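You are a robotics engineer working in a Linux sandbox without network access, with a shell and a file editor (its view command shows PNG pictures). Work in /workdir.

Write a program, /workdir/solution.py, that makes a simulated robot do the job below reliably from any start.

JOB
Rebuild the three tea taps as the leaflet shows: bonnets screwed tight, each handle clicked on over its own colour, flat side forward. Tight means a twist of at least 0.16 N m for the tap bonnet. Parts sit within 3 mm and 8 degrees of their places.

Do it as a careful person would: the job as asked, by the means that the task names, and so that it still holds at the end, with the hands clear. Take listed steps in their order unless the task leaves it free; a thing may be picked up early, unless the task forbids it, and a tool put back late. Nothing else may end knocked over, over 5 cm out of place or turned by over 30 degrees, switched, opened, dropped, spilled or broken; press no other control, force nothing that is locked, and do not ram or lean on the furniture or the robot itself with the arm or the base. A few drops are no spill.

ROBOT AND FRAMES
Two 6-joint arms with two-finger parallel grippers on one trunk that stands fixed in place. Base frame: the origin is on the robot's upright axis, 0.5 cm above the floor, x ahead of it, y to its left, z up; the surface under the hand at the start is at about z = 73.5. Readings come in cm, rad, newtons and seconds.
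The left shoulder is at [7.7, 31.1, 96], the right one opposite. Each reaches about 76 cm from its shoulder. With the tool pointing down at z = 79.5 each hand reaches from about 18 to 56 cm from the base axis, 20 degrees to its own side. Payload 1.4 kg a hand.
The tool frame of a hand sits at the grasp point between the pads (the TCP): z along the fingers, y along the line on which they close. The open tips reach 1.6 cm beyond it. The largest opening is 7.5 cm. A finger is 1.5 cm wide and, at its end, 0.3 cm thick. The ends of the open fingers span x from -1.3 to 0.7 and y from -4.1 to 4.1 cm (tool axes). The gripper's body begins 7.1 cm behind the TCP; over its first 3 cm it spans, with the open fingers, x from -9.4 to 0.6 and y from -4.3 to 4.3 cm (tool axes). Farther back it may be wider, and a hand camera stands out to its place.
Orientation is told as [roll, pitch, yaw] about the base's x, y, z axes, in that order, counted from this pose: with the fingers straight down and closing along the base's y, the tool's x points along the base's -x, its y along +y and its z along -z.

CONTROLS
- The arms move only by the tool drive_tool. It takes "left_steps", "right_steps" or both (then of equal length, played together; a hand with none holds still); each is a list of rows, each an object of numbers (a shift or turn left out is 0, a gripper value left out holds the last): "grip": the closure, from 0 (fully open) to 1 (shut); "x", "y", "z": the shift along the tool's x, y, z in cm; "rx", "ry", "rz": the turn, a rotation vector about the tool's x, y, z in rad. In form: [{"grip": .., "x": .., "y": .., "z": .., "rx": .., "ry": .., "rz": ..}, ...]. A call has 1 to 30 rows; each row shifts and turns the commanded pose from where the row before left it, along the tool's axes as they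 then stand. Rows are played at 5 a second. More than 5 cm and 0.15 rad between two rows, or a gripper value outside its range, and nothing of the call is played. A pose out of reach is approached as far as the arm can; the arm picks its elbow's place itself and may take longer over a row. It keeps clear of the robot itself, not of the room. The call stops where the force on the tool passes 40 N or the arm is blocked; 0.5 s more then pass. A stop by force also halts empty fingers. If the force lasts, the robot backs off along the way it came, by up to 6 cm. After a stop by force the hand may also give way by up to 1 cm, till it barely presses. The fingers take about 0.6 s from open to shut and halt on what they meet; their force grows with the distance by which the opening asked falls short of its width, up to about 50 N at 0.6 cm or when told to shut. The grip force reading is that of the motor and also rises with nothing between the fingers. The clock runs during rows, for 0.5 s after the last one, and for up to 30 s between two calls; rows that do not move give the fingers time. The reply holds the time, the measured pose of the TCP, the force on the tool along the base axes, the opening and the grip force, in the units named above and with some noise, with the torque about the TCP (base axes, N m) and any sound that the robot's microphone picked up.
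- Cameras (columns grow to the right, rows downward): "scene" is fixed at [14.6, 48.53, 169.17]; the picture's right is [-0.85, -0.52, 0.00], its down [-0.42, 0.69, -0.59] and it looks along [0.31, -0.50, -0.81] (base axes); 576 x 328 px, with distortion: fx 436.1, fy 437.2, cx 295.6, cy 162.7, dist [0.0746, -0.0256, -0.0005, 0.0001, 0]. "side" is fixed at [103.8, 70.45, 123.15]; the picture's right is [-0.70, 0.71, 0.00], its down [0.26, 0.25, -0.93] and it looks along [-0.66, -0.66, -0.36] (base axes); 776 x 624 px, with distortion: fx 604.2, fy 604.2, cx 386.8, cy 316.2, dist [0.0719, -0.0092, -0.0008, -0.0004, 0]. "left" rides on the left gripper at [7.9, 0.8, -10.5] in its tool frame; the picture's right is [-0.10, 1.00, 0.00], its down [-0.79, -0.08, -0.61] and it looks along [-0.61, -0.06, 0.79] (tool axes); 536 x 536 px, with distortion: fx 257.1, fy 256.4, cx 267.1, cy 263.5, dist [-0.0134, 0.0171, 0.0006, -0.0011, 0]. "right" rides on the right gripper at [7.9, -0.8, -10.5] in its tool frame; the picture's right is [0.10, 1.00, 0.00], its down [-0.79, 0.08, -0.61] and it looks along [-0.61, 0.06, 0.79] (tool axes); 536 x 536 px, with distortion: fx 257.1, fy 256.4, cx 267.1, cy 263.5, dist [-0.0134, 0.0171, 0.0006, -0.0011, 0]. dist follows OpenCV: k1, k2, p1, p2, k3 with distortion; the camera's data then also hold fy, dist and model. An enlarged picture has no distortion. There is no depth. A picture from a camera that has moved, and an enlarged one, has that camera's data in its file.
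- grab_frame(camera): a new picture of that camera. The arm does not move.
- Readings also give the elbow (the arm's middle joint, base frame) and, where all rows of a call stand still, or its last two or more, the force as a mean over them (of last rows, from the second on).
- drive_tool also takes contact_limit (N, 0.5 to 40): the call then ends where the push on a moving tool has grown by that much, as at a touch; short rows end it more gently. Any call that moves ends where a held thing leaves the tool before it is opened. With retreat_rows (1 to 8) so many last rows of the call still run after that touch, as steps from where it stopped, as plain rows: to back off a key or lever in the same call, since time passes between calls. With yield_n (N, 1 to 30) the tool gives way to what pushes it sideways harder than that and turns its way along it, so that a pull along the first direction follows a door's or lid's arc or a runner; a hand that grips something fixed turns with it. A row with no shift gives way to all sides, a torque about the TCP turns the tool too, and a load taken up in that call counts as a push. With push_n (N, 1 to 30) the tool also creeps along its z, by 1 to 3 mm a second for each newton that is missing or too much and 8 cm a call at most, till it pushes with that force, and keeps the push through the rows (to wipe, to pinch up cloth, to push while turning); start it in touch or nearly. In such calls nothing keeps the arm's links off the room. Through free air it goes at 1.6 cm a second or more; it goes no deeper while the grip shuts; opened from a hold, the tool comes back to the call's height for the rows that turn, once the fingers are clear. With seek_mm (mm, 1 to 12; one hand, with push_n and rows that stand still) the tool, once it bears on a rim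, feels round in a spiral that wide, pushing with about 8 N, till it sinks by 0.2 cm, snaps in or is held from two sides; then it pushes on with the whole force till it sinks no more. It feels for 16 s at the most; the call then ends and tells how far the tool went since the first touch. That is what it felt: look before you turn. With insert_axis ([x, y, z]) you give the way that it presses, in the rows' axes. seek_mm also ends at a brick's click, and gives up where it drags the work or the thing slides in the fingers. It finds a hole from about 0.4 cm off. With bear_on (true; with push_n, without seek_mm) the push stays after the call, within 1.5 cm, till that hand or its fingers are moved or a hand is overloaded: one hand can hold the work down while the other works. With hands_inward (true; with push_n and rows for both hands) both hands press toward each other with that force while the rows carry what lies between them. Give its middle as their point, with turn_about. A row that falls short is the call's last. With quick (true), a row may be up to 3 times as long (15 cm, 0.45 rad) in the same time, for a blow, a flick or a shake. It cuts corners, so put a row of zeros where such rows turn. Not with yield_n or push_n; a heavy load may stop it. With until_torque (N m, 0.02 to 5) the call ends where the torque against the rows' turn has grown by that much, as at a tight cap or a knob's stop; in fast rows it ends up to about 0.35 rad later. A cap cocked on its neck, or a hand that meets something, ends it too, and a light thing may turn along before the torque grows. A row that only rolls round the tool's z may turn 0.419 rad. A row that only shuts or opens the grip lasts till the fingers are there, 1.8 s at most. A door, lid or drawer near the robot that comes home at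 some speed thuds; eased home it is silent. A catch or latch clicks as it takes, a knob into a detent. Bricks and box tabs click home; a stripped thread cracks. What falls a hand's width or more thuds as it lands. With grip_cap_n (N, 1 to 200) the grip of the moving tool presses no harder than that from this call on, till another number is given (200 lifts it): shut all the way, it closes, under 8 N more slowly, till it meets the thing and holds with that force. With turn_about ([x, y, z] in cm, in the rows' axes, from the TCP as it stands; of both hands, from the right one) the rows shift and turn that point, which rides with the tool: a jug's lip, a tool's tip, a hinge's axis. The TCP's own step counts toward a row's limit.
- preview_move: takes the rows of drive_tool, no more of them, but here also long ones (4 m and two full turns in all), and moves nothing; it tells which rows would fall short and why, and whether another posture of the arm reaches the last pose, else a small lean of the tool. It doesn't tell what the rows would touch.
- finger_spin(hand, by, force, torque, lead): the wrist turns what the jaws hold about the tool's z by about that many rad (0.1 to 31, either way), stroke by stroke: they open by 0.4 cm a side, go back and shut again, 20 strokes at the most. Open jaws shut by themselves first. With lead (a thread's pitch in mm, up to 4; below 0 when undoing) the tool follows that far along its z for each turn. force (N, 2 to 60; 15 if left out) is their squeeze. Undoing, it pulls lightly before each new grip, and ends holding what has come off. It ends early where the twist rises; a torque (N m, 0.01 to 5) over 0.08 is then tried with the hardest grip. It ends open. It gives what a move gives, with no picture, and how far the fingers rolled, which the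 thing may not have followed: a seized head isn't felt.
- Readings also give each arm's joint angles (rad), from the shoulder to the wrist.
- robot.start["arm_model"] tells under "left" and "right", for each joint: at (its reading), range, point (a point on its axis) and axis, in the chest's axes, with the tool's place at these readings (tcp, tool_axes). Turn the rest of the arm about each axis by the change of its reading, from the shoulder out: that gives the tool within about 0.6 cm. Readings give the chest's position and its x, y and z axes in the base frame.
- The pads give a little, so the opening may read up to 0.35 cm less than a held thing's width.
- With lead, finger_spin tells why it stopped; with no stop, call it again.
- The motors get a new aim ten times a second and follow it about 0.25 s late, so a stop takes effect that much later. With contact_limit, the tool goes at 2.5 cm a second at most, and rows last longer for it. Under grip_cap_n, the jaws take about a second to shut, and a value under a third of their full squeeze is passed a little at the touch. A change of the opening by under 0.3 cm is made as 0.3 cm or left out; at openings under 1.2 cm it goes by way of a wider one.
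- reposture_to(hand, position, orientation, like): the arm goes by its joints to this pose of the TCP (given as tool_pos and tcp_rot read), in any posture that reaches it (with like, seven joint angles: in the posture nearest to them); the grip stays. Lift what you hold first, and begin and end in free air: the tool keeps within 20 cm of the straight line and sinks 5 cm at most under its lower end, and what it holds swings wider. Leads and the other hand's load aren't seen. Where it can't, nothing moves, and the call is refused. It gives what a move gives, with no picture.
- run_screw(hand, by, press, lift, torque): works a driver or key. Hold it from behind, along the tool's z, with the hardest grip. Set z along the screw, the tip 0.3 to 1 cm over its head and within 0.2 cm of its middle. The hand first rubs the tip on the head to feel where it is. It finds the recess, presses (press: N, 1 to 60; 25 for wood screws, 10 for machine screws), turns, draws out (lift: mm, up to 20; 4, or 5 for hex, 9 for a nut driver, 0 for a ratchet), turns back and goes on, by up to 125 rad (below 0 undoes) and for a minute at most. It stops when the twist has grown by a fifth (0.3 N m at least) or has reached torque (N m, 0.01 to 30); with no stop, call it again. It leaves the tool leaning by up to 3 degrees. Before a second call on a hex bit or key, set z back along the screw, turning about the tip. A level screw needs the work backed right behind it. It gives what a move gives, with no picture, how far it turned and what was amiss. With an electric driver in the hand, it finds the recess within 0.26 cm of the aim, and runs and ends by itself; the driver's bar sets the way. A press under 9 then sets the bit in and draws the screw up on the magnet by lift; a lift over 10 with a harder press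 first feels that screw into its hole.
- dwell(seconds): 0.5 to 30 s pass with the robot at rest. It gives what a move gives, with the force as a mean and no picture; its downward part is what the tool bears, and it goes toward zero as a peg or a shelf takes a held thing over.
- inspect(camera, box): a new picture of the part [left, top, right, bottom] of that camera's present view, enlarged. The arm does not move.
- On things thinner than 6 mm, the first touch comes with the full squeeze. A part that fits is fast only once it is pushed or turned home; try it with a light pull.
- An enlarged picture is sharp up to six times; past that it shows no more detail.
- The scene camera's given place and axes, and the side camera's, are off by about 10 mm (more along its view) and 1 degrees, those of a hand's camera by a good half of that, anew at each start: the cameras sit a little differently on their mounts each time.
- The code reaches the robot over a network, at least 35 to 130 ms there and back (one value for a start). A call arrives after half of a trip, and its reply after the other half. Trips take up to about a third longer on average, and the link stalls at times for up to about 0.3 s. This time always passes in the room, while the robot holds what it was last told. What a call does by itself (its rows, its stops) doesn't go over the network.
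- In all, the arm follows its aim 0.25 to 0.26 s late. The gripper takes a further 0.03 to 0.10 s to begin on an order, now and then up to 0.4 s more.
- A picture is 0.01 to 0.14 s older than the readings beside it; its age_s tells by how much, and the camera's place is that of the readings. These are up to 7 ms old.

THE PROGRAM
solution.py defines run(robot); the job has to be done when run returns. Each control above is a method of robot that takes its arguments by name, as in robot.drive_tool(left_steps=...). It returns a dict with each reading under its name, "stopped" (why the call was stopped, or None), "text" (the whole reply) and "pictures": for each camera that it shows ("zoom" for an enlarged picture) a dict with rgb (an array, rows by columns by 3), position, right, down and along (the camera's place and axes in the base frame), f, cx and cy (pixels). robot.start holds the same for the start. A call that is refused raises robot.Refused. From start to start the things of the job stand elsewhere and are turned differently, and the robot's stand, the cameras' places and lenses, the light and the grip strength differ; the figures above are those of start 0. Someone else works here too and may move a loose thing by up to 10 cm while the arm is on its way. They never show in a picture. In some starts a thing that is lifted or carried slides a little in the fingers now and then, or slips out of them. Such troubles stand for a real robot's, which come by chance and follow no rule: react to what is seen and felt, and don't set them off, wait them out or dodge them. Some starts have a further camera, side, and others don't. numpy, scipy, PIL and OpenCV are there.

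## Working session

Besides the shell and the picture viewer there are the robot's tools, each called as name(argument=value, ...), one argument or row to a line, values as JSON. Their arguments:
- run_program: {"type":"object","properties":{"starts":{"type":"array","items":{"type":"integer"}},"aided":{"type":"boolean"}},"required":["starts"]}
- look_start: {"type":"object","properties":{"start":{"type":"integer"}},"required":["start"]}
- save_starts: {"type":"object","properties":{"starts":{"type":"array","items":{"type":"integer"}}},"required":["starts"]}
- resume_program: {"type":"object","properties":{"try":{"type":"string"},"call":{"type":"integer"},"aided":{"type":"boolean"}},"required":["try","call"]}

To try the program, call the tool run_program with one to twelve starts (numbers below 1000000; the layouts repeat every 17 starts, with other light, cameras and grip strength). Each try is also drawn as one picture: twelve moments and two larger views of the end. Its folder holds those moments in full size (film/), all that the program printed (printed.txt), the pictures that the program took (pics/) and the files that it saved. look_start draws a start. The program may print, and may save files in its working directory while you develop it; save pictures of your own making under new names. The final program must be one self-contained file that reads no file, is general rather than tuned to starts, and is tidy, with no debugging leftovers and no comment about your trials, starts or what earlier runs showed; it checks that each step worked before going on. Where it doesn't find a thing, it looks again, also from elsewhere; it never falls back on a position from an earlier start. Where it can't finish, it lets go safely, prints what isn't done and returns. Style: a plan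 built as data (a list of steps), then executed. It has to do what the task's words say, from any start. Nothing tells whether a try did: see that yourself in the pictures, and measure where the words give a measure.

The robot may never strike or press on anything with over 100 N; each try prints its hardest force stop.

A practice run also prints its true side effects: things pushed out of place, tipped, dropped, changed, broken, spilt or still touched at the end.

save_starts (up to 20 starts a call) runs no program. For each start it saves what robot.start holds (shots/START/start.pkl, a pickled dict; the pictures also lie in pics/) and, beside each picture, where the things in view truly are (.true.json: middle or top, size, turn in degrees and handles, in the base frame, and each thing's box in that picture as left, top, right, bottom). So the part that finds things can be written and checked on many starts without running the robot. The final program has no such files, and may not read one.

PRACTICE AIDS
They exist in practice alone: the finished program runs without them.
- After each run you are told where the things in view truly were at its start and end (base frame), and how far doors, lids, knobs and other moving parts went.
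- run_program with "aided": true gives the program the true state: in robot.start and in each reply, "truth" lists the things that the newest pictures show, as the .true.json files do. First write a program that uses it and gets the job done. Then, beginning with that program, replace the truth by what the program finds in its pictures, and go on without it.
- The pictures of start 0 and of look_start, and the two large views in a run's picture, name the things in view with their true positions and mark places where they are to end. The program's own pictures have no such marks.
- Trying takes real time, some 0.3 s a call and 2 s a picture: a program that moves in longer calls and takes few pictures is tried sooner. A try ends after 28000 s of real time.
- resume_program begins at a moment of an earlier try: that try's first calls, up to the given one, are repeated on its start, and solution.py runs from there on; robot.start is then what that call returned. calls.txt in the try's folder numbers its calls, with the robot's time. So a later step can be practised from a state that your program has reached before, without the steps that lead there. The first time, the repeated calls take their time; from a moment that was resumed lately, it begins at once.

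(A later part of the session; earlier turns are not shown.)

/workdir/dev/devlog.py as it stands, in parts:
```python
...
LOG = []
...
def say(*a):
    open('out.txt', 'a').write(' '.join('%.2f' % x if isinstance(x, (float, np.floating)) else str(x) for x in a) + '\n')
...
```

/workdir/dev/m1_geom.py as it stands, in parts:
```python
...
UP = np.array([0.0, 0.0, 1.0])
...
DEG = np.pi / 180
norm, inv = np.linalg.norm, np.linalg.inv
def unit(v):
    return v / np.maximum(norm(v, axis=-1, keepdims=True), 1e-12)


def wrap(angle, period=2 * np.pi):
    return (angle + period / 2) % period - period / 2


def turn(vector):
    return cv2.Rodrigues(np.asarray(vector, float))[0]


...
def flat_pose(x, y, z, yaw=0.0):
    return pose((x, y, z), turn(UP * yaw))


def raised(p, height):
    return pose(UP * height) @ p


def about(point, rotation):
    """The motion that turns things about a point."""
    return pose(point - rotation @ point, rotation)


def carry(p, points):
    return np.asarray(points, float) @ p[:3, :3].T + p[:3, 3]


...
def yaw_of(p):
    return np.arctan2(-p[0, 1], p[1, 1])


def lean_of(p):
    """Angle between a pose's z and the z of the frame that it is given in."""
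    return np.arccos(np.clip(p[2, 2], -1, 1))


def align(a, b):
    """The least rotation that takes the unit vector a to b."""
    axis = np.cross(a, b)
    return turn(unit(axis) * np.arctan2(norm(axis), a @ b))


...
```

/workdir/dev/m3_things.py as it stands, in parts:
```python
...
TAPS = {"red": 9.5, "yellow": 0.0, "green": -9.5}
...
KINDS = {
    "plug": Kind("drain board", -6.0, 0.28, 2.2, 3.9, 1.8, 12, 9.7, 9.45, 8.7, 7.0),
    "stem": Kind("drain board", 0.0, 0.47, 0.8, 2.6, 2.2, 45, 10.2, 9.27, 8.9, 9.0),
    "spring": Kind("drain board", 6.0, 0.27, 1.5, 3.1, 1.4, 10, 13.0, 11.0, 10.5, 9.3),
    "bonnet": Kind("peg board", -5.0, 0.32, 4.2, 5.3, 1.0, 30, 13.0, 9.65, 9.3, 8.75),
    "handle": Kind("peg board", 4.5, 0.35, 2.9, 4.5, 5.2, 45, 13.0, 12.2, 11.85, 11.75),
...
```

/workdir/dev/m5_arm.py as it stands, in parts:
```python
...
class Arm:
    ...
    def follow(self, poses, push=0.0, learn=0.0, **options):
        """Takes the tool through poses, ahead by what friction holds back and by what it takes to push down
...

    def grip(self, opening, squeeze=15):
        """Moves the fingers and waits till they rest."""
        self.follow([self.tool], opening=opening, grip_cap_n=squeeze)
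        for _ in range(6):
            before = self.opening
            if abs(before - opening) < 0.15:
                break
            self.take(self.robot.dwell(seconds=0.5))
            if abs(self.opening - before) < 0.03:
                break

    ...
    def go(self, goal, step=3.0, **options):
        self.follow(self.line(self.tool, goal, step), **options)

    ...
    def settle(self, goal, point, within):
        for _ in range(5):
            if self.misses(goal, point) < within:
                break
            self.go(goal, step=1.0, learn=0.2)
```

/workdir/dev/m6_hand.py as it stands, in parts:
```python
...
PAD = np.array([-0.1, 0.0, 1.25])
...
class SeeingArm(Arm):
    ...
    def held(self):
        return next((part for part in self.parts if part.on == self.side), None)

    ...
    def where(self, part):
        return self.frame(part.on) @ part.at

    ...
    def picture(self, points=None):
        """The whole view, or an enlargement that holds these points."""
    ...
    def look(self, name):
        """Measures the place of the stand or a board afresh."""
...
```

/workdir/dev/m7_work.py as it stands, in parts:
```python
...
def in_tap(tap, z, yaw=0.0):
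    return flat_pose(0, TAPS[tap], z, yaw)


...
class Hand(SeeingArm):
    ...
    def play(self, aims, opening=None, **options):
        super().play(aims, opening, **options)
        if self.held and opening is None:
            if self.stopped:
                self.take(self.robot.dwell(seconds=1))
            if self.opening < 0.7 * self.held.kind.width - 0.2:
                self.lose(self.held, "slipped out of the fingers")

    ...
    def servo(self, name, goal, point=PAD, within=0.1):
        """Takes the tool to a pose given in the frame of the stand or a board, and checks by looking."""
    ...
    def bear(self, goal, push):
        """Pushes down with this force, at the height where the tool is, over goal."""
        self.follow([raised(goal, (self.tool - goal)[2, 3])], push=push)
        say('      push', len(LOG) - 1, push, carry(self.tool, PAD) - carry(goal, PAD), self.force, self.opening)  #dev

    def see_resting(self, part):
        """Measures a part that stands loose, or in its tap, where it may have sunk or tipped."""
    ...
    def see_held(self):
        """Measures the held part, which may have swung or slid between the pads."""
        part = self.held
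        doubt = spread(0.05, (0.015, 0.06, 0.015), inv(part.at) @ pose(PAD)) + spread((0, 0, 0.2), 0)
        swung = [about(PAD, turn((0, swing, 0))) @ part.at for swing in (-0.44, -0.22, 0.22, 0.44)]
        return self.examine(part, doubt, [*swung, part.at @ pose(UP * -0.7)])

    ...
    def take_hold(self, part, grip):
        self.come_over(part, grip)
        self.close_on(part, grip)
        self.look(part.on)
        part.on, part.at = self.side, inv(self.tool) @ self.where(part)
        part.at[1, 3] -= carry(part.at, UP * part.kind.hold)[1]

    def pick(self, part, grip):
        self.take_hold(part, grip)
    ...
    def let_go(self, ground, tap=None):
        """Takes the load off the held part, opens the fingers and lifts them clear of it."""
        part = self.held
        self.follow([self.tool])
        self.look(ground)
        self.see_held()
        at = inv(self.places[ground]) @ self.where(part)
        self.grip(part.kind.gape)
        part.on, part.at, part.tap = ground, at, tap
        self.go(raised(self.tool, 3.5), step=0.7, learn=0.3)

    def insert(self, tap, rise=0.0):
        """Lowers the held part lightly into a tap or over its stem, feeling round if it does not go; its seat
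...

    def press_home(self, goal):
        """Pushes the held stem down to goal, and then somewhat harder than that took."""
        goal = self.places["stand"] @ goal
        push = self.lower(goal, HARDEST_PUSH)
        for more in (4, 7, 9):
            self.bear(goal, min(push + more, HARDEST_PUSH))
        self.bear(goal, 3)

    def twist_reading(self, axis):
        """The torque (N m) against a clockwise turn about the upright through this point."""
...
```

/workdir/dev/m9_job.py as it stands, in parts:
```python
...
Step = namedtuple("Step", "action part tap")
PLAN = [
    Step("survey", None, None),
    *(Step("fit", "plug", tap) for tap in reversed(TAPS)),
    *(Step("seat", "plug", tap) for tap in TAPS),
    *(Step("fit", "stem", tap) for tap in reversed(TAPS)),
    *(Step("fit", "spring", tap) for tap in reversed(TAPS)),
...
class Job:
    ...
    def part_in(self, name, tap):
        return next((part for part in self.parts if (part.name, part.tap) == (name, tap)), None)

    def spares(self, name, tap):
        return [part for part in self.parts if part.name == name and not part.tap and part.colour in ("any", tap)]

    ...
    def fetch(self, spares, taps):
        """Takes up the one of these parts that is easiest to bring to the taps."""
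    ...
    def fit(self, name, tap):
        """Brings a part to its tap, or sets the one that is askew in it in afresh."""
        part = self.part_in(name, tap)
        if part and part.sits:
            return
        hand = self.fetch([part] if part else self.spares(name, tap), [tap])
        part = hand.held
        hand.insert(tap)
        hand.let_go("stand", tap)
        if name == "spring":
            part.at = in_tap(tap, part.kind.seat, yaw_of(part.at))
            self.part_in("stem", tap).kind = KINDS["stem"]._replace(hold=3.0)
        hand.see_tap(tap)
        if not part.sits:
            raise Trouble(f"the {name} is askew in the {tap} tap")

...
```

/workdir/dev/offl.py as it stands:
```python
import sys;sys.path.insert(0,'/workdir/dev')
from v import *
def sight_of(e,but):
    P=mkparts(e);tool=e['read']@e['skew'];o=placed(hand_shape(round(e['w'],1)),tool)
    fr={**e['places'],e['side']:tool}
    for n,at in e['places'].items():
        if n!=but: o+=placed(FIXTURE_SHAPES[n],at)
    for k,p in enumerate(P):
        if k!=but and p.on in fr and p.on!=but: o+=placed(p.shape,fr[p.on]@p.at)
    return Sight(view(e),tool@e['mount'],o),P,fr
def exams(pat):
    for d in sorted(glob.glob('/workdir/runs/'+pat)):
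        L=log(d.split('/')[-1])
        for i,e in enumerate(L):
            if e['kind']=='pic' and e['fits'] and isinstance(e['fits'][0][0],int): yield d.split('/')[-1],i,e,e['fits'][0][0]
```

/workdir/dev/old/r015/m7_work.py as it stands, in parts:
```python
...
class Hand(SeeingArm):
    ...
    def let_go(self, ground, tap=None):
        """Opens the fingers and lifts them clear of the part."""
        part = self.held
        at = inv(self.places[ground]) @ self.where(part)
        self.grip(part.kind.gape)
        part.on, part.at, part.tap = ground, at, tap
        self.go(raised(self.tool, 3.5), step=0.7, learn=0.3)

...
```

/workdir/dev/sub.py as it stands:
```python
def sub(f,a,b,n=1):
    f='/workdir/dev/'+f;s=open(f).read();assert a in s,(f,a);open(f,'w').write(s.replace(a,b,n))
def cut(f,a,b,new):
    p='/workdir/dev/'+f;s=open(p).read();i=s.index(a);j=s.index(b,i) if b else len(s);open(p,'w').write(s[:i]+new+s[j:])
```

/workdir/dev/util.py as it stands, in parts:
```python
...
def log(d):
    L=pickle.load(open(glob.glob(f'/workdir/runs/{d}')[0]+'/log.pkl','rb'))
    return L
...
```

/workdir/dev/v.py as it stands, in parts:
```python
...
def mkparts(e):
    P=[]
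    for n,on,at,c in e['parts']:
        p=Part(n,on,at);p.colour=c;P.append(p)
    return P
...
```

run_program(
  starts=[103,104,105,106],
  aided=true,
)

```text
start 103: the program ran to its end; ended at 247 s after 248 calls; force stops 0; side effects: none; picture: runs/018_start103/film.png
truly, at the start (base frame, cm): rubber seat plug middle [46.1, 24.6, 76.1], turned -95.0 degrees; white stem middle [52.1, 24.1, 76.8], turned -95.0 degrees; steel spring middle [58.0, 23.5, 76.1], turned -95.0 degrees; rubber seat plug middle [45.6, 19.2, 76.1], turned -95.0 degrees; white stem middle [51.5, 18.6, 76.8], turned -95.0 degrees; steel spring middle [57.5, 18.0, 76.1], turned -95.0 degrees; rubber seat plug middle [45.0, 13.7, 76.1], turned -95.0 degrees; white stem middle [51.0, 13.1, 76.8], turned -95.0 degrees; steel spring middle [57.0, 12.6, 76.1], turned -95.0 degrees; tap bonnet middle [39.4, -31.0, 76.2], turned -115.0 degrees; red tap handle middle [45.7, -40.0, 77.9], turned -115.0 degrees; tap bonnet middle [37.1, -36.0, 76.2], turned -115.0 degrees; yellow tap handle middle [43.3, -45.0, 77.9], turned -115.0 degrees; tap bonnet middle [34.7, -41.0, 76.2], turned -115.0 degrees; green tap handle middle [48.0, -35.0, 77.9], turned -115.0 degrees; blue peg board middle [41.6, -38.1, 74.8], turned -115.0 degrees
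truly, at the end (base frame, cm): rubber seat plug middle [46.1, 24.6, 76.1], turned -95.0 degrees; white stem middle [52.1, 24.1, 76.8], turned -95.0 degrees; steel spring middle [57.5, 23.5, 76.1], turned -86.0 degrees; rubber seat plug middle [45.6, 19.2, 76.1], turned -95.0 degrees; white stem middle [51.5, 18.6, 76.8], turned -95.0 degrees; steel spring middle [57.1, 18.2, 76.1], turned -91.0 degrees; rubber seat plug middle [45.0, 13.7, 76.1], turned -95.0 degrees; white stem middle [51.0, 13.1, 76.8], turned -95.0 degrees; steel spring middle [58.5, 15.2, 76.1], turned -97.0 degrees; tap bonnet middle [39.4, -31.0, 76.2], turned -115.0 degrees; red tap handle middle [45.7, -40.0, 77.9], turned -115.0 degrees; tap bonnet middle [37.1, -36.0, 76.2], turned -115.0 degrees; yellow tap handle middle [43.3, -45.0, 77.9], turned -115.0 degrees; tap bonnet middle [34.7, -41.0, 76.2], turned -115.0 degrees; green tap handle middle [48.0, -35.0, 77.9], turned -115.0 degrees; blue peg board middle [41.6, -38.1, 74.8], turned -115.0 degrees
the spring is not where it was
Not done: 1

start 104: the program ran to its end; ended at 351 s after 360 calls; force stops 0; side effects: none; picture: runs/018_start104/film.png
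truly, at the start (base frame, cm): rubber seat plug middle [45.9, 28.8, 75.7], turned -92.0 degrees; white stem middle [51.9, 28.6, 76.4], turned -92.0 degrees; steel spring middle [57.9, 28.5, 75.7], turned -92.0 degrees; rubber seat plug middle [45.7, 23.3, 75.7], turned -92.0 degrees; white stem middle [51.7, 23.1, 76.4], turned -92.0 degrees; steel spring middle [57.7, 23.0, 75.7], turned -92.0 degrees; rubber seat plug middle [45.6, 17.8, 75.7], turned -92.0 degrees; white stem middle [51.6, 17.6, 76.4], turned -92.0 degrees; steel spring middle [57.6, 17.5, 75.7], turned -92.0 degrees; tap bonnet middle [54.0, -26.2, 75.8], turned -103.0 degrees; red tap handle middle [62.0, -33.7, 77.5], turned -103.0 degrees; tap bonnet middle [52.7, -31.6, 75.8], turned -103.0 degrees; yellow tap handle middle [60.7, -39.1, 77.5], turned -103.0 degrees; tap bonnet middle [51.5, -37.0, 75.8], turned -103.0 degrees; green tap handle middle [63.2, -28.4, 77.5], turned -103.0 degrees; kitchen roll middle [62.7, 43.0, 85.0], turned -93.0 degrees
truly, at the end (base frame, cm): rubber seat plug middle [45.9, 28.8, 75.7], turned -92.0 degrees; white stem middle [51.9, 28.6, 76.4], turned -92.0 degrees; steel spring middle [57.4, 28.5, 75.7], turned -92.0 degrees; rubber seat plug middle [45.7, 23.3, 75.7], turned -92.0 degrees; white stem middle [51.7, 23.1, 76.4], turned -92.0 degrees; steel spring middle [57.2, 23.1, 75.7], turned -89.0 degrees; rubber seat plug middle [45.6, 17.8, 75.7], turned -92.0 degrees; white stem middle [51.6, 17.6, 76.4], turned -92.0 degrees; steel spring middle [57.3, 17.4, 75.7], turned -97.0 degrees; tap bonnet middle [54.0, -26.2, 75.8], turned -103.0 degrees; red tap handle middle [62.0, -33.7, 77.5], turned -103.0 degrees; tap bonnet middle [52.7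, -31.6, 75.8], turned -103.0 degrees; yellow tap handle middle [60.7, -39.1, 77.5], turned -103.0 degrees; tap bonnet middle [51.5, -37.0, 75.8], turned -103.0 degrees; green tap handle middle [63.2, -28.4, 77.5], turned -103.0 degrees; blue drain board middle [51.7, 23.1, 74.1], turned -92.0 degrees
Not done: 0

start 105: the program ran to its end; ended at 379 s after 381 calls; force stops 0; side effects: none; picture: runs/018_start105/film.png
truly, at the start (base frame, cm): rubber seat plug middle [42.5, 34.6, 76.2], turned -90.0 degrees; white stem middle [48.5, 34.7, 76.8], turned -90.0 degrees; steel spring middle [54.5, 34.7, 76.2], turned -90.0 degrees; rubber seat plug middle [42.5, 29.1, 76.2], turned -90.0 degrees; white stem middle [48.5, 29.2, 76.8], turned -90.0 degrees; steel spring middle [54.5, 29.2, 76.2], turned -90.0 degrees; rubber seat plug middle [42.5, 23.6, 76.2], turned -90.0 degrees; white stem middle [48.5, 23.7, 76.8], turned -90.0 degrees; steel spring middle [54.5, 23.7, 76.2], turned -90.0 degrees; tap bonnet middle [55.1, -22.3, 76.3], turned -52.0 degrees; red tap handle middle [66.0, -20.8, 78.0], turned -52.0 degrees; tap bonnet middle [58.5, -26.7, 76.3], turned -52.0 degrees; yellow tap handle middle [69.3, -25.1, 78.0], turned -52.0 degrees; tap bonnet middle [61.8, -31.0, 76.3], turned -52.0 degrees; green tap handle middle [62.6, -16.5, 78.0], turned -52.0 degrees; kitchen roll middle [53.5, 54.5, 85.5], turned -83.0 degrees
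truly, at the end (base frame, cm): rubber seat plug middle [43.0, 34.5, 76.2], turned -91.0 degrees; white stem middle [48.9, 34.3, 76.8], turned -91.0 degrees; steel spring middle [54.1, 34.1, 76.2], turned -94.0 degrees; rubber seat plug middle [42.9, 29.0, 76.2], turned -91.0 degrees; white stem middle [48.8, 28.8, 76.8], turned -91.0 degrees; steel spring middle [54.2, 28.2, 76.2], turned -95.0 degrees; rubber seat plug middle [42.8, 23.5, 76.2], turned -91.0 degrees; white stem middle [48.7, 23.3, 76.8], turned -91.0 degrees; steel spring middle [52.3, 23.5, 76.2], turned -89.0 degrees; tap bonnet middle [55.1, -22.3, 76.3], turned -52.0 degrees; red tap handle middle [66.0, -20.8, 78.0], turned -52.0 degrees; tap bonnet middle [58.5, -26.7, 76.3], turned -52.0 degrees; yellow tap handle middle [69.3, -25.1, 78.0], turned -52.0 degrees; tap bonnet middle [61.8, -31.0, 76.3], turned -52.0 degrees; green tap handle middle [62.6, -16.5, 78.0], turned -52.0 degrees; blue drain board middle [48.9, 28.9, 74.6], turned -91.0 degrees
Not done: 0

start 106: the program ran to its end; ended at 405 s after 425 calls; force stops 0; side effects: none; picture: runs/018_start106/film.png
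truly, at the start (base frame, cm): rubber seat plug middle [44.4, 37.3, 77.0], turned -79.0 degrees; white stem middle [50.3, 38.4, 77.7], turned -79.0 degrees; steel spring middle [56.2, 39.6, 77.0], turned -79.0 degrees; rubber seat plug middle [45.5, 31.9, 77.0], turned -79.0 degrees; white stem middle [51.3, 33.0, 77.7], turned -79.0 degrees; steel spring middle [57.2, 34.2, 77.0], turned -79.0 degrees; rubber seat plug middle [46.5, 26.5, 77.0], turned -79.0 degrees; white stem middle [52.4, 27.6, 77.7], turned -79.0 degrees; steel spring middle [58.3, 28.8, 77.0], turned -79.0 degrees; tap bonnet middle [43.3, -18.2, 77.1], turned -71.0 degrees; red tap handle middle [54.0, -20.3, 78.8], turned -71.0 degrees; tap bonnet middle [45.1, -23.4, 77.1], turned -71.0 degrees; yellow tap handle middle [55.9, -25.5, 78.8], turned -71.0 degrees; tap bonnet middle [46.9, -28.6, 77.1], turned -71.0 degrees; green tap handle middle [52.2, -15.1, 78.8], turned -71.0 degrees; kitchen roll middle [54.7, 55.2, 86.3], turned -83.0 degrees
truly, at the end (base frame, cm): rubber seat plug middle [45.3, 38.0, 77.0], turned -77.0 degrees; white stem middle [51.1, 39.4, 77.7], turned -76.0 degrees; steel spring middle [56.5, 40.7, 77.0], turned -77.0 degrees; rubber seat plug middle [46.5, 32.7, 77.0], turned -77.0 degrees; white stem middle [52.3, 34.0, 77.7], turned -77.0 degrees; steel spring middle [57.9, 36.2, 77.0], turned -73.0 degrees; rubber seat plug middle [47.8, 27.3, 77.0], turned -77.0 degrees; white stem middle [53.6, 28.7, 77.7], turned -77.0 degrees; steel spring middle [58.4, 30.5, 77.0], turned -73.0 degrees; tap bonnet middle [43.3, -18.2, 77.1], turned -71.0 degrees; red tap handle middle [54.0, -20.3, 78.8], turned -71.0 degrees; tap bonnet middle [45.1, -23.4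, 77.1], turned -71.0 degrees; yellow tap handle middle [55.9, -25.5, 78.8], turned -71.0 degrees; tap bonnet middle [46.9, -28.6, 77.1], turned -71.0 degrees; green tap handle middle [52.2, -15.1, 78.8], turned -71.0 degrees; blue drain board middle [52.4, 34.0, 75.4], turned -77.0 degrees
Not done: 0
```

```bash
cd /workdir && for d in runs/018*; do echo; echo == $d; grep -E '^(CYC|STEP.*cycle|TROUBLE)' $d/out.txt | awk '{ if ($1=="STEP") {printf "\n"; f=1} else if ($1=="CYC") {if (f) printf "%s %s:", $2,$3; f=0; printf " %s", $4} else printf " [%s]", $0 }'; done
```

```text
== runs/018_start103

base 1.46: 0.0/0 0.0/0 0.0/0 0.1/0 0.0/1 0.0/0 0.0/1 0.0/1 0.0/0 0.0/0 0.0/0 0.0/0 0.0/0 0.0/0 0.0/0 0.0/0
pos 1.46: 0.0/0 0.0/0 0.0/0 0.0/0 0.0/0 0.0/0 0.0/0 0.1/0 0.0/1 0.1/0 0.0/0 0.0/0 0.0/0 0.0/0 0.0/0 0.0/0
 [TROUBLE 239 the spring is not where it was]
== runs/018_start104

base 1.47: 0.1/1 0.0/1 0.0/0 0.1/0 0.0/0 0.0/0 0.0/1 0.0/0 0.0/0 0.0/1 0.0/0 0.0/0 0.0/1 0.0/0 0.0/0 0.0/0
pos 1.47: 0.0/0 0.0/0 0.0/0 0.1/0 0.1/0 0.0/0 0.0/0 0.0/0 0.0/0 0.0/0 0.0/0 0.0/0 0.0/0 0.0/0 0.0/0 0.0/0
cap3 1.50: 0.0/0 0.1/0 0.1/0 0.0/0 0.0/0 0.0/0 0.0/0 0.0/0 0.0/0 0.0/0 0.0/0 0.1/0 0.0/0 0.0/0 0.0/0 0.0/1
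== runs/018_start105

tips 1.45: 0.0/0 0.1/0 0.0/0 0.0/0 0.0/0 0.0/0 0.0/0 0.0/1 0.0/0 0.0/0 0.0/0 0.1/0 0.0/0 0.1/0 0.1/0 0.0/0
deep 1.47: 0.0/0 0.0/0 0.0/0 0.0/0 0.0/0 0.1/0 0.0/0 0.4/1 0.2/0 0.0/0 0.0/0 0.0/0 0.1/0 0.0/0 0.0/0 0.0/0
cap40 1.43: 0.0/0 0.1/0 0.0/0 0.0/0 0.0/0 0.0/0 0.0/0 0.0/1 0.0/0 0.0/0 0.0/0 0.1/1 0.0/0 0.0/0 0.1/0 0.1/0
== runs/018_start106

tips 1.46: 0.0/0 0.0/0 0.0/0 0.0/0 0.0/0 0.0/0 0.0/0 0.0/0 0.0/0 0.0/0 0.0/0 0.0/0 0.0/0 0.0/0 0.0/0 0.0/0
deep 1.48: 0.1/0 0.0/0 0.0/1 0.2/1 0.1/0 0.0/0 0.1/1 0.5/1 0.5/1 0.1/0 0.3/0 0.3/1 0.2/0 0.2/1 0.4/1 0.5/1
cap40 1.43: 0.0/0 0.0/0 0.0/0 0.0/0 0.0/0 0.0/0 0.0/0 0.0/0 0.0/0 0.0/0 0.0/0 0.0/0 0.0/0 0.0/0 0.0/0 0.0/1
```

```bash
cd /workdir && export OMP_NUM_THREADS=1 && cat > tmp/ed.py <<'EOF'
import sys,re;sys.path.insert(0,'/workdir/dev')
from sub import *
sub('m5_arm.py','self.follow([self.tool], opening=opening, grip_cap_n=squeeze)','self.play([self.aim], opening, grip_cap_n=squeeze)')
sub('m5_arm.py','''    def grip(self''','''    def relax(self):
        self.follow([self.tool])

    def grip(self''')
sub('m7_work.py','self.follow([self.tool])','self.relax()',9)
sub('m3_things.py','10, 13.0, 11.0, 10.5, 9.3','8, 13.0, 10.2, 9.7, 9.3')
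sub('m7_work.py','''    def press_home(''','''    def ease_down(self, goal):
        """Sets the held spring on the stem's flange, without letting it fall or pushing the stem aslant."""
        foot, seat = self.held.at[:3, 3], goal @ self.held.at
        self.servo("stand", raised(goal, 0.3), foot)
        self.see_held()
        self.settle(self.places["stand"] @ raised(seat, 0.05) @ inv(self.held.at), PAD, 0.07)

    def press_home(''')
sub('m7_work.py','''        """Takes the load off the held part, opens the fingers and lifts them clear of it."""
        part = self.held
        self.relax()
''','''        """Opens the fingers and lifts them clear of the part."""
        part = self.held
''')
sub('m7_work.py','''        self.bear(goal, 3)
        self.let_go''','''        self.bear(goal, 3)
        self.relax()
        self.let_go''')
sub('m9_job.py','''        hand.insert(tap)
        hand.let_go("stand", tap)
        if name == "spring":
            part.at = in_tap(tap, part.kind.seat, yaw_of(part.at))
            self.part_in("stem", tap).kind = KINDS["stem"]._replace(hold=3.0)
''','''        seated = hand.insert(tap)
        if name == "spring":
            hand.ease_down(seated)
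            self.part_in("stem", tap).kind = KINDS["stem"]._replace(hold=3.0)
        else:
            hand.relax()
        hand.let_go("stand", tap)
''')
EOF
python3 tmp/ed.py; cat > dev/x5.py <<'EOF'
PLAN[:] = [s for s in PLAN if s.action == 'survey'] + [Step(a, p, t) for t in reversed(TAPS) for a, p in (('fit', 'plug'), ('seat', 'plug'), ('fit', 'stem'), ('cycle', 'spring'))]
ATTEMPTS = 2
def dev_lost(*a): pass
def tr(name, spot):
    e = LOG[-1]
    T = [t for t in e.get('truth') or e.get('r', {}).get('truth') or [] if name in t['name'] and norm(spot - t['centre']) < 4]
    return T[0] if T else None
def cycle(self, name, tap):
    hand = self.fetch(self.spares(name, tap), [tap]); part = hand.held
    goal = hand.insert(tap)
    spot = carry(hand.places['stand'], (0, TAPS[tap], 10.5))
    for n in range(16):
        hand.ease_down(goal)
        a0, b0 = tr('stem', spot), tr('spring', spot)
        at = inv(hand.places['stand']) @ hand.where(part)
        hand.grip(3.1)
        part.on, part.at, part.tap = 'stand', at, tap
        hand.picture()
        a, b = tr('stem', spot), tr('spring', spot)
        ok = a and b and a['tilt'] < 12
        say('CYC', '%.1f/t%d' % (b0['centre'][2] - a0['centre'][2] + .33, a0['tilt']) + ('' if ok else '!!'), at[:3, 3])
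        if not ok or n == 15: break
        part.at = in_tap(tap, 9.3, yaw_of(at)); hand.see_resting(part)
        hand.settle(hand.places['stand'] @ goal, PAD, 0.12)
        hand.grip(0, 8)
        part.on, part.at, part.tap = hand.side, inv(hand.tool) @ hand.where(part), None
        goal = in_tap(tap, 9.3, yaw_of(inv(hand.places['stand']) @ hand.where(part))) @ inv(part.at)
        hand.go(raised(hand.tool, 0.6), step=0.3)
    hand.go(raised(hand.tool, 5), step=0.5)
Job.cycle = cycle
EOF
python3 dev/build.py x5.py
```

```text
(no output)
```

run_program(
  starts=[103,104,108],
  aided=true,
)

```text
start 103: the program ran to its end; ended at 568 s after 566 calls; force stops 0; side effects: none; picture: runs/019_start103/film.png
truly, at the start (base frame, cm): rubber seat plug middle [46.1, 24.6, 76.1], turned -95.0 degrees; white stem middle [52.1, 24.1, 76.8], turned -95.0 degrees; steel spring middle [58.0, 23.5, 76.1], turned -95.0 degrees; rubber seat plug middle [45.6, 19.2, 76.1], turned -95.0 degrees; white stem middle [51.5, 18.6, 76.8], turned -95.0 degrees; steel spring middle [57.5, 18.0, 76.1], turned -95.0 degrees; rubber seat plug middle [45.0, 13.7, 76.1], turned -95.0 degrees; white stem middle [51.0, 13.1, 76.8], turned -95.0 degrees; steel spring middle [57.0, 12.6, 76.1], turned -95.0 degrees; tap bonnet middle [39.4, -31.0, 76.2], turned -115.0 degrees; red tap handle middle [45.7, -40.0, 77.9], turned -115.0 degrees; tap bonnet middle [37.1, -36.0, 76.2], turned -115.0 degrees; yellow tap handle middle [43.3, -45.0, 77.9], turned -115.0 degrees; tap bonnet middle [34.7, -41.0, 76.2], turned -115.0 degrees; green tap handle middle [48.0, -35.0, 77.9], turned -115.0 degrees; blue peg board middle [41.6, -38.1, 74.8], turned -115.0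 degrees
truly, at the end (base frame, cm): rubber seat plug middle [50.8, -8.5, 81.9], turned -126.0 degrees; white stem middle [42.6, -3.1, 74.7], turned 178.0 degrees; steel spring middle [42.7, -4.5, 74.7], turned -176.0 degrees; rubber seat plug middle [51.9, 0.9, 81.9], turned -123.0 degrees; white stem middle [43.8, -6.2, 74.7], turned -65.0 degrees; steel spring middle [51.6, -3.9, 75.4], turned -144.0 degrees; rubber seat plug middle [49.7, -17.9, 81.9], turned -177.0 degrees; white stem middle [41.6, -8.7, 74.7], turned 72.0 degrees; steel spring middle [54.5, -19.9, 75.4], turned 108.0 degrees; tap bonnet middle [39.4, -31.0, 76.2], turned -115.0 degrees; red tap handle middle [45.7, -40.0, 77.9], turned -115.0 degrees; tap bonnet middle [37.1, -36.0, 76.2], turned -115.0 degrees; yellow tap handle middle [43.3, -45.0, 77.9], turned -115.0 degrees; tap bonnet middle [34.7, -41.0, 76.2], turned -115.0 degrees; green tap handle middle [48.0, -35.0, 77.9], turned -115.0 degrees; blue peg board middle [41.6, -38.1, 74.8], turned -115.0 degrees
Not done: 0

start 104: the program ran to its end; ended at 907 s after 900 calls; force stops 0; side effects: none; picture: runs/019_start104/film.png
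truly, at the start (base frame, cm): rubber seat plug middle [45.9, 28.8, 75.7], turned -92.0 degrees; white stem middle [51.9, 28.6, 76.4], turned -92.0 degrees; steel spring middle [57.9, 28.5, 75.7], turned -92.0 degrees; rubber seat plug middle [45.7, 23.3, 75.7], turned -92.0 degrees; white stem middle [51.7, 23.1, 76.4], turned -92.0 degrees; steel spring middle [57.7, 23.0, 75.7], turned -92.0 degrees; rubber seat plug middle [45.6, 17.8, 75.7], turned -92.0 degrees; white stem middle [51.6, 17.6, 76.4], turned -92.0 degrees; steel spring middle [57.6, 17.5, 75.7], turned -92.0 degrees; tap bonnet middle [54.0, -26.2, 75.8], turned -103.0 degrees; red tap handle middle [62.0, -33.7, 77.5], turned -103.0 degrees; tap bonnet middle [52.7, -31.6, 75.8], turned -103.0 degrees; yellow tap handle middle [60.7, -39.1, 77.5], turned -103.0 degrees; tap bonnet middle [51.5, -37.0, 75.8], turned -103.0 degrees; green tap handle middle [63.2, -28.4, 77.5], turned -103.0 degrees; kitchen roll middle [62.7, 43.0, 85.0], turned -93.0 degrees
truly, at the end (base frame, cm): rubber seat plug middle [50.8, -6.5, 81.6], turned -132.0 degrees; white stem middle [45.0, -3.0, 74.6], turned -125.0 degrees; steel spring middle [36.5, -10.5, 74.3], turned -158.0 degrees; rubber seat plug middle [51.2, 3.0, 81.5], turned -113.0 degrees; white stem middle [51.3, 3.0, 84.2], turned -162.0 degrees; steel spring middle [73.9, -42.2, 74.3], turned 35.0 degrees; rubber seat plug middle [50.4, -15.9, 81.6], turned -138.0 degrees; white stem middle [43.1, -12.4, 74.3], turned -110.0 degrees; steel spring middle [74.7, 5.2, 74.3], turned -8.0 degrees; tap bonnet middle [54.0, -26.2, 75.8], turned -103.0 degrees; red tap handle middle [62.0, -33.7, 77.5], turned -103.0 degrees; tap bonnet middle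 [52.7, -31.6, 75.8], turned -103.0 degrees; yellow tap handle middle [60.7, -39.1, 77.5], turned -103.0 degrees; tap bonnet middle [51.5, -37.0, 75.8], turned -103.0 degrees; green tap handle middle [63.2, -28.4, 77.5], turned -103.0 degrees; blue drain board middle [51.7, 23.1, 74.1], turned -92.0 degrees
Not done: 0

start 108: the program ran to its end; ended at 832 s after 823 calls; force stops 0; side effects: none; picture: runs/019_start108/film.png
truly, at the start (base frame, cm): rubber seat plug middle [38.6, 32.7, 75.5], turned -70.0 degrees; white stem middle [44.3, 34.7, 76.1], turned -70.0 degrees; steel spring middle [49.9, 36.7, 75.5], turned -70.0 degrees; rubber seat plug middle [40.4, 27.5, 75.5], turned -70.0 degrees; white stem middle [46.1, 29.5, 76.1], turned -70.0 degrees; steel spring middle [51.7, 31.5, 75.5], turned -70.0 degrees; rubber seat plug middle [42.3, 22.3, 75.5], turned -70.0 degrees; white stem middle [47.9, 24.3, 76.1], turned -70.0 degrees; steel spring middle [53.6, 26.4, 75.5], turned -70.0 degrees; tap bonnet middle [44.8, -21.1, 75.6], turned -93.0 degrees; red tap handle middle [54.0, -27.0, 77.3], turned -93.0 degrees; tap bonnet middle [44.5, -26.6, 75.6], turned -93.0 degrees; yellow tap handle middle [53.8, -32.5, 77.3], turned -93.0 degrees; tap bonnet middle [44.3, -32.1, 75.6], turned -93.0 degrees; green tap handle middle [54.3, -21.5, 77.3], turned -93.0 degrees; blue drain board middle [46.1, 29.5, 73.9], turned -70.0 degrees
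truly, at the end (base frame, cm): 
Not done: 0
```

```bash
cd /workdir && for d in runs/019*; do echo; echo == $d; grep -E '^(CYC|STEP.*cycle|TROUBLE)' $d/out.txt | awk '{ if ($1=="STEP") printf "\n%s:", $7; else if ($1=="CYC") printf " %s", $2; else printf " [%s]", $0 }' | sed 's/0\././g'; done
```

```text
== runs/019_start103

green: .0/t0 .1/t0 .4/t5!!
yellow: .1/t0 .0/t1!!
red: .0/t0 .0/t0 .2/t0 .2/t0 .0/t0!!
== runs/019_start104

green: .0/t1 .0/t1 .0/t1 .0/t1 .0/t1 .0/t1 .0/t1 .2/t1 .4/t2!!
yellow: -.1/t0 .0/t1 .0/t0 .0/t0 .0/t0 -.1/t0 .0/t0 -.1/t0 -.1/t0 .0/t0 -.1/t0 .0/t0 .0/t2!!
red: -.1/t0 .0/t0 .0/t0 .1/t0 .1/t0 .2/t0!!
== runs/019_start108

green: .0/t0 .2/t0 .0/t0 .0/t0 .2/t0 .0/t0 .0/t0 .2/t0 .2/t0 .0/t0 .0/t0 .2/t0 .0/t1 .1/t2 .0/t0 .1/t0
yellow: .0/t0 .5/t3!!
red: .1/t0 .2/t0 .2/t0 .0/t0 .3/t0 .2/t0 .0/t0 .1/t1!!
```

```bash
cd /workdir && export OMP_NUM_THREADS=1 && cat > tmp/t3.py <<'EOF'
import sys;sys.path.insert(0,'/workdir/dev')
from v import *
R=[]
for d in sorted(glob.glob('/workdir/runs/01[1679]*')):
    L=log(d.split('/')[-1]);pl={};out=[];last={}
    def tr(e,n,spot):
        T=[t for t in (e.get('truth') or e.get('r',{}).get('truth') or []) if n in t['name'] and norm(spot-t['centre'])<4.5]
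        return T[0] if T else None
    prev=None;pw=0
    for i,e in enumerate(L):
        if e['kind']=='pic' and 'stand' in e['places']: pl[e['side']]=e['places']['stand']
        if e['kind']!='move' or e['side'] not in pl: continue
        w=e['r'][e['side']+'_grip_width']
        for tap in TAPS:
            a=tr(e,'stem',carry(pl[e['side']],(0,TAPS[tap],9)))
            if a and tap in last and abs(a['centre'][2]-last[tap]['centre'][2])<.25 and abs(wrap(a['yaw']-last[tap]['yaw'],360))>8: out.append('%d:%s %d w%.1f>%.1f'%(i,tap[0],wrap(a['yaw']-last[tap]['yaw'],360),pw,w))
            if a: last[tap]=a
        if prev is not None and prev['side']==e['side'] and 1.35<pw<1.53 and w>1.56:
            T=prev['read']@prev['skew'];pad=carry(T,(-.1,0,1.25));q=carry(inv(pl[e['side']]),pad)
            a,b=tr(prev,'stem',pad),tr(prev,'spring',pad)
            if a and b:
                x,y=tr(e,'stem',pad),tr(e,'spring',pad)
                pe=next(p for p in L[i::-1] if p['kind']=='pic' and p['fits'] and isinstance(p['fits'][0][0],int))
                f=inv(pe['places']['stand'])@pe['fits'][0][1];off=f[:2,3]-(0,round(f[1,3]/9.5)*9.5)
                R.append((d[-12:],i,not(x and y and x['tilt']<12),pw,w,b['yaw'],a['yaw'],b['tilt'],*off,e['r']['time']-prev['r']['time'],180-lean_of(T)/DEG,e['r'].get('heard')))
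        prev,pw=e,w
    if out: print(d[-12:],' | '.join(out))
for r in R:
    if r[0][:3]=='019' and (r[2] or r[0][-3:]=='103'): print(*['%.2f'%x if isinstance(x,float) else x for x in r[1:]])
A=np.array([r[2:-1] for r in R if r[0][:3]=='019'],float)
for k in(0,1): print(k,norm(A[A[:,0]==k,6:8],axis=1).round(2), A[A[:,0]==k,5].astype(int))
print(L[600]['r']['truth'][:3] if L[600]['kind']=='move' else L[600]['truth'][:3])
EOF
python3 tmp/t3.py | cut -c1-900
```

```text
/011_start15 774:r 107 w4.1>4.1 | 779:r 14 w4.1>5.3
017_start103 224:r 128 w1.5>1.8
017_start104 766:g 114 w1.5>1.9
017_start106 378:y 13 w1.5>1.5
019_start103 184:g -80 w1.5>1.5
019_start104 271:g -26 w1.5>3.1 | 890:r -51 w1.5>3.1
019_start108 733:r 9 w1.5>1.5
146 False 1.52 3.12 -148.00 -122.00 0 -0.01 -0.01 1.00 46.89 None
170 False 1.48 3.08 -148.00 -121.00 1 0.02 0.02 1.00 46.04 None
189 True 1.48 3.08 -165.00 155.00 6 -0.11 0.14 1.00 46.33 thud
360 False 1.50 3.10 -137.00 -137.00 1 0.06 -0.02 1.50 42.03 None
377 True 1.52 3.12 -136.00 -137.00 2 0.08 -0.07 1.00 40.53 thud, thud
495 False 1.48 3.08 -116.00 -120.00 0 -0.10 0.02 0.90 32.32 None
511 False 1.46 3.08 -115.00 -119.00 1 0.07 -0.04 0.90 31.98 None
521 False 1.44 3.04 -115.00 -119.00 1 0.09 0.09 1.00 31.56 None
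539 False 1.44 3.16 -115.00 -118.00 1 0.06 0.17 1.00 31.31 None
556 True 1.44 3.16 -114.00 -118.00 3 0.08 -0.05 1.00 33.47 None
293 True 1.50 3.10 -141.00 -125.00 0 -0.10 -0.04 1.00 57.30 thud, thud
690 True 1.50 3.10 -132.00 -143.00 2 -0.05 0.02 1.00 31.19 thud, thud
890 True 1.47 3.07 -110.00 -111.00 2 -0.02 0.09 0.90 35.09 thud
554 True 1.47 3.07 -123.00 -120.00 3 0.19 0.02 1.00 29.55 thud
813 True 1.47 3.07 -115.00 -116.00 3 -0.07 -0.06 1.00 35.50 None
0 [0.01 0.03 0.06 0.11 0.08 0.13 0.17 0.12 0.09 0.11 0.09 0.08 0.1  0.11 0.07 0.04 0.22 0.19 0.09 0.   0.11 0.06 0.06 0.02 0.07 0.05 0.12 0.03 0.06 0.06 0.15 0.16 0.03 0.04 0.05 0.02 0.09 0.03 0.08
 0.18 0.2  0.09 0.21 0.35 0.1  0.1  0.03 0.07 0.03 0.02 0.06 0.14 0.1  0.12] [0 1 1 0 1 1 1 0 1 1 0 1 1 0 0 1 0 1 0 0 0 0 1 0 0 0 1 1 1 1 3 0 1 0 3 0 1 1 4 0 0 1 1 9 0 3 1 1 1 1 1 0 2 3]
1 [0.18 0.1  0.09 0.11 0.05 0.1  0.19 0.09] [6 2 3 0 2 2 3 3]
[{'name': 'rubber seat plug', 'centre': [48.1, 9.4, 83.5], 'size': [2.3, 2.3, 2.0], 'yaw': -106.0, 'tilt': 1, 'foot_top_z': [82.4, 84.5]}, {'name': 'white stem', 'centre': [44.3, 34.7, 79.1], 'size': [1.9, 1.9, 4.8], 'yaw': -70.0, 'tilt': 0, 'foot_top_z': [76.7, 81.4]}, {'name': 'steel spring', 'centre': [49.9, 36.7, 75.5], 'size': [1.5, 1.5, 2.0], 'yaw': -70.0, 'tilt': 0, 'foot_top_z': [74.5, 76.5]}]
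```

```bash
cd /workdir && export OMP_NUM_THREADS=1 && cat > dev/fling.py <<'EOF'
import sys;sys.path.insert(0,'/workdir/dev')
from v import *
import collections
C=collections.defaultdict(lambda:[0,0])
for d in sorted(glob.glob('/workdir/runs/'+sys.argv[1])):
    L=log(d.split('/')[-1])
    def tr(e,n,spot):
        T=[t for t in (e.get('truth') or e.get('r',{}).get('truth') or []) if n in t['name'] and norm(spot-t['centre'])<4.5]
        return T[0] if T else None
    prev=None;pw=0
    for i,e in enumerate(L):
        if e['kind']!='move': continue
        w=e['r'][e['side']+'_grip_width']
        if prev is not None and prev['side']==e['side'] and 1.35<pw<1.56 and w>1.58:
            pad=carry(prev['read']@prev['skew'],(-.1,0,1.25))
            a,b=tr(prev,'stem',pad),tr(prev,'spring',pad)
            if a and b:
                x,y=tr(e,'stem',pad),tr(e,'spring',pad);dz=b['centre'][2]-a['centre'][2]+.3
                c=C[int(np.digitize(dz,[.15,.35,.65])),min(b['tilt'],3),int(np.digitize(a['tilt'],[.5,1.5]))];c[0]+=not(x and y and x['tilt']<12);c[1]+=1
        prev,pw=e,w
for dz in range(4): print(['<=.1','.2-.3','.4-.6','>.6'][dz],' | '.join('spring t%d: '%t+' '.join('%d/%d'%tuple(C[dz,t,s]) for s in range(3)) for t in range(4)))
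EOF
python3 dev/fling.py '01[01679]*'; python3 -c "import mujoco" 
```

```text
<=.1 spring t0: 0/22 0/2 0/0 | spring t1: 0/18 0/7 0/0 | spring t2: 0/0 1/1 1/2 | spring t3: 1/4 1/2 3/5
.2-.3 spring t0: 0/2 0/2 0/1 | spring t1: 0/7 0/0 0/1 | spring t2: 1/2 0/0 0/0 | spring t3: 0/2 0/0 0/0
.4-.6 spring t0: 0/8 0/3 1/11 | spring t1: 0/3 0/2 2/14 | spring t2: 0/0 0/0 0/0 | spring t3: 0/0 0/0 2/3
>.6 spring t0: 2/13 0/2 1/6 | spring t1: 1/5 0/1 1/6 | spring t2: 1/1 0/0 1/2 | spring t3: 0/0 0/0 1/3
```

```bash
cd /workdir && export OMP_NUM_THREADS=1; cat > tmp/t4.py <<'EOF'
import sys;sys.path.insert(0,'/workdir/dev')
from offl import *
cur=None
for d,i,e,k in exams('01[69]*'):
    P=mkparts(e);p=P[k]
    if p.name!='spring': continue
    f=e['fits'][0][1];c=carry(f,p.middle);tool=e['read']@e['skew']
    T=[t for t in e['truth'] or [] if 'spring' in t['name']]
    if not T: continue
    t=min(T,key=lambda t:norm(c-t['centre']))
    if cur!=(d,k): cur=(d,k);n=0;print();print(d[:3],d[-3:],'t%d'%(180-lean_of(tool)/DEG),end=': ')
    n+=1
    if n>(12 if d[:3]=='019' else 4): continue
    z=turn(-UP*yaw_of(tool))@f[:3,2]/DEG
    print('%s%.1f,%.1f=%d'%('' if p.on in('left','right') else 'R',z[0],z[1],t['tilt']),end=' ')
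EOF
python3 tmp/t4.py | sed 's/0\././g'
```

```text
016 102 t43: R.1,.1=0 -.2,.2=0 -.5,-.3=1 -.3,.0=1 
016 102 t43: R.2,-.0=0 .3,-.3=0 -.9,-.0=1 .5,-.2=2 
016 102 t38: R.2,-.1=0 -1.1,-.4=0 .9,.5=1 .0,-.1=1 
016 103 t48: R-.1,.1=0 -.5,.0=0 .7,-.4=1 -.0,.1=0 
016 103 t42: R-.1,-.1=0 .4,-.1=0 -.9,-1.5=0 .1,1.7=1 
016 103 t38: R-.0,-.5=0 -1.0,.0=0 .5,.6=1 .2,.2=1 
016 104 t48: R-.0,.2=0 -.5,.3=0 .1,.0=1 -.1,-.0=1 
016 104 t37: R-.1,-.3=0 .5,-.0=0 .2,-.4=0 .3,.7=0 
016 104 t27: R.2,-.4=0 .2,-.3=0 .8,-.0=0 -.1,-.4=1 
016 105 t37: R-.1,-.1=0 -.3,.1=0 1.1,-1.3=1 -.3,-.0=0 
016 105 t28: R.2,-.3=0 -.0,-.7=0 .6,-1.4=1 -.2,-.3=0 
016 105 t22: R.0,-.3=0 .2,-.2=0 .2,.0=0 -.1,-.0=0 
016 106 t38: R-.2,-.1=0 .1,-.0=0 .5,1.2=1 .0,.1=0 
016 106 t28: R.0,-.2=0 -.1,-.2=0 .9,.8=1 -.1,-.2=1 
016 106 t22: R.0,-.2=0 .1,-.4=0 .2,.5=1 -.0,.1=0 
016 107 t43: R.0,.0=0 .4,-.6=0 -1.1,.1=0 .0,-.1=1 
016 107 t32: R.0,-.2=0 -.2,-.1=0 1.3,-.5=1 -.1,.2=1 
019 103 t48: R.1,.0=0 -.1,.3=0 1.2,.3=1 -.0,-.3=1 -1.0,-.5=1 R-.7,.5=0 -.0,-.1=1 R-.9,.5=0 1.6,-.9=2 
019 103 t43: R-.0,.0=0 .1,.1=0 .0,-.1=1 -.8,.0=1 -.0,-.7=1 R-1.7,.3=0 .1,-.3=2 
019 103 t32: R.1,-.4=0 -.4,-.7=0 1.0,.4=1 -.3,.0=0 -.4,-.1=0 R.6,-.0=0 -1.6,-.1=0 R-.2,-.1=0 -.1,-.6=0 R-.6,.2=0 .6,-.3=1 R2.5,-.1=0 
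019 104 t47: R.0,.0=0 -.4,.5=0 .1,-.7=1 .1,.2=1 .1,-.4=1 R.2,.5=1 1.3,.7=1 R.3,.5=1 .1,-.2=1 R.3,.5=1 .5,-1.3=2 R3.4,-1.8=1 
019 104 t38: R-.0,-.3=0 .3,.1=0 .2,-.3=1 .1,.2=0 -2.4,-.0=2 R-.8,-.1=0 -1.4,-.3=1 R-1.0,-.3=0 -1.0,-.3=0 R-.8,-.3=0 .1,.5=1 R-.9,-.1=0 
019 104 t28: R-.1,-.3=0 .3,-.4=0 .4,.2=0 -.3,.1=1 -.5,-.1=1 R.9,-.3=0 1.0,-.3=0 R1.0,-.6=0 -.4,.2=1 R.6,-.3=0 .1,.7=1 R2.1,-.5=0 
019 108 t38: R-.1,-.2=0 .1,-.2=0 .5,-.4=0 -.2,.0=0 -4.3,-.1=2 R2.8,.1=0 -.8,.3=0 R-.8,-.0=0 -.0,.5=1 R-.1,-.0=0 .9,-.6=1 R-.9,.2=0 
019 108 t28: R.0,-.2=0 .2,-.4=0 .4,-.7=0 -.1,-.2=0 1.8,.3=0 R3.0,.0=0 -1.4,-.1=4 
019 108 t22: R-.0,-.3=0 .2,-.2=0 .3,-.3=0 -.5,-.3=1 .2,-.3=1 R1.2,-.4=0 -.1,.4=2 R1.4,.0=0 1.3,-.3=0 R1.7,.2=0 -.4,-.2=2 R1.9,-.3=0 
```

```bash
cd /workdir && export OMP_NUM_THREADS=1 && cat > tmp/ed.py <<'EOF'
import sys,re;sys.path.insert(0,'/workdir/dev')
from sub import *
cut('m7_work.py','    def ease_down(','    def press_home(','''    def ease_down(self, goal):
        """Sets the held spring square on the stem's flange: if it falls or rocks there, it may jump off."""
        self.look("stand")
        goal = self.places["stand"] @ goal
        for slack in np.linspace(1, 1.8, 16):
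            self.go(raised(goal, 0.4))
            self.go(goal, learn=0.25)
            say('      ease', carry(self.tool, PAD) - carry(goal, PAD), lean_of(self.where(self.held)) / DEG)  #dev
            if norm(carry(self.tool - goal, self.held.at[:3, 3])) < 0.12 * slack and lean_of(self.where(self.held)) < 0.45 * slack * DEG:
                break

''')
sub('m3_things.py','8, 13.0, 10.2, 9.7, 9.3','18, 13.0, 10.6, 10.2, 9.3')
sub('x5.py','''part.at = in_tap(tap, 9.3, yaw_of(at)); hand.see_resting(part)''','''part.at = flat_pose(*at[:2, 3], 9.3, yaw_of(at))''')
sub('x5.py','''        hand.settle(hand.places['stand'] @ goal, PAD, 0.12)
        hand.grip(0, 8)''','''        hand.grip(0, 18)''')
sub('x5.py','''        goal = in_tap(tap, 9.3, yaw_of(inv''','''        part.at[1, 3] -= carry(part.at, UP * part.kind.hold)[1]
        part.at = about(PAD, align(part.at[:3, 2], unit(part.at[:3, 2] * (1, 0, 1)))) @ part.at
        goal = in_tap(tap, 9.3, yaw_of(inv''')
EOF
python3 tmp/ed.py; python3 dev/build.py x5.py
```

```text
(no output)
```

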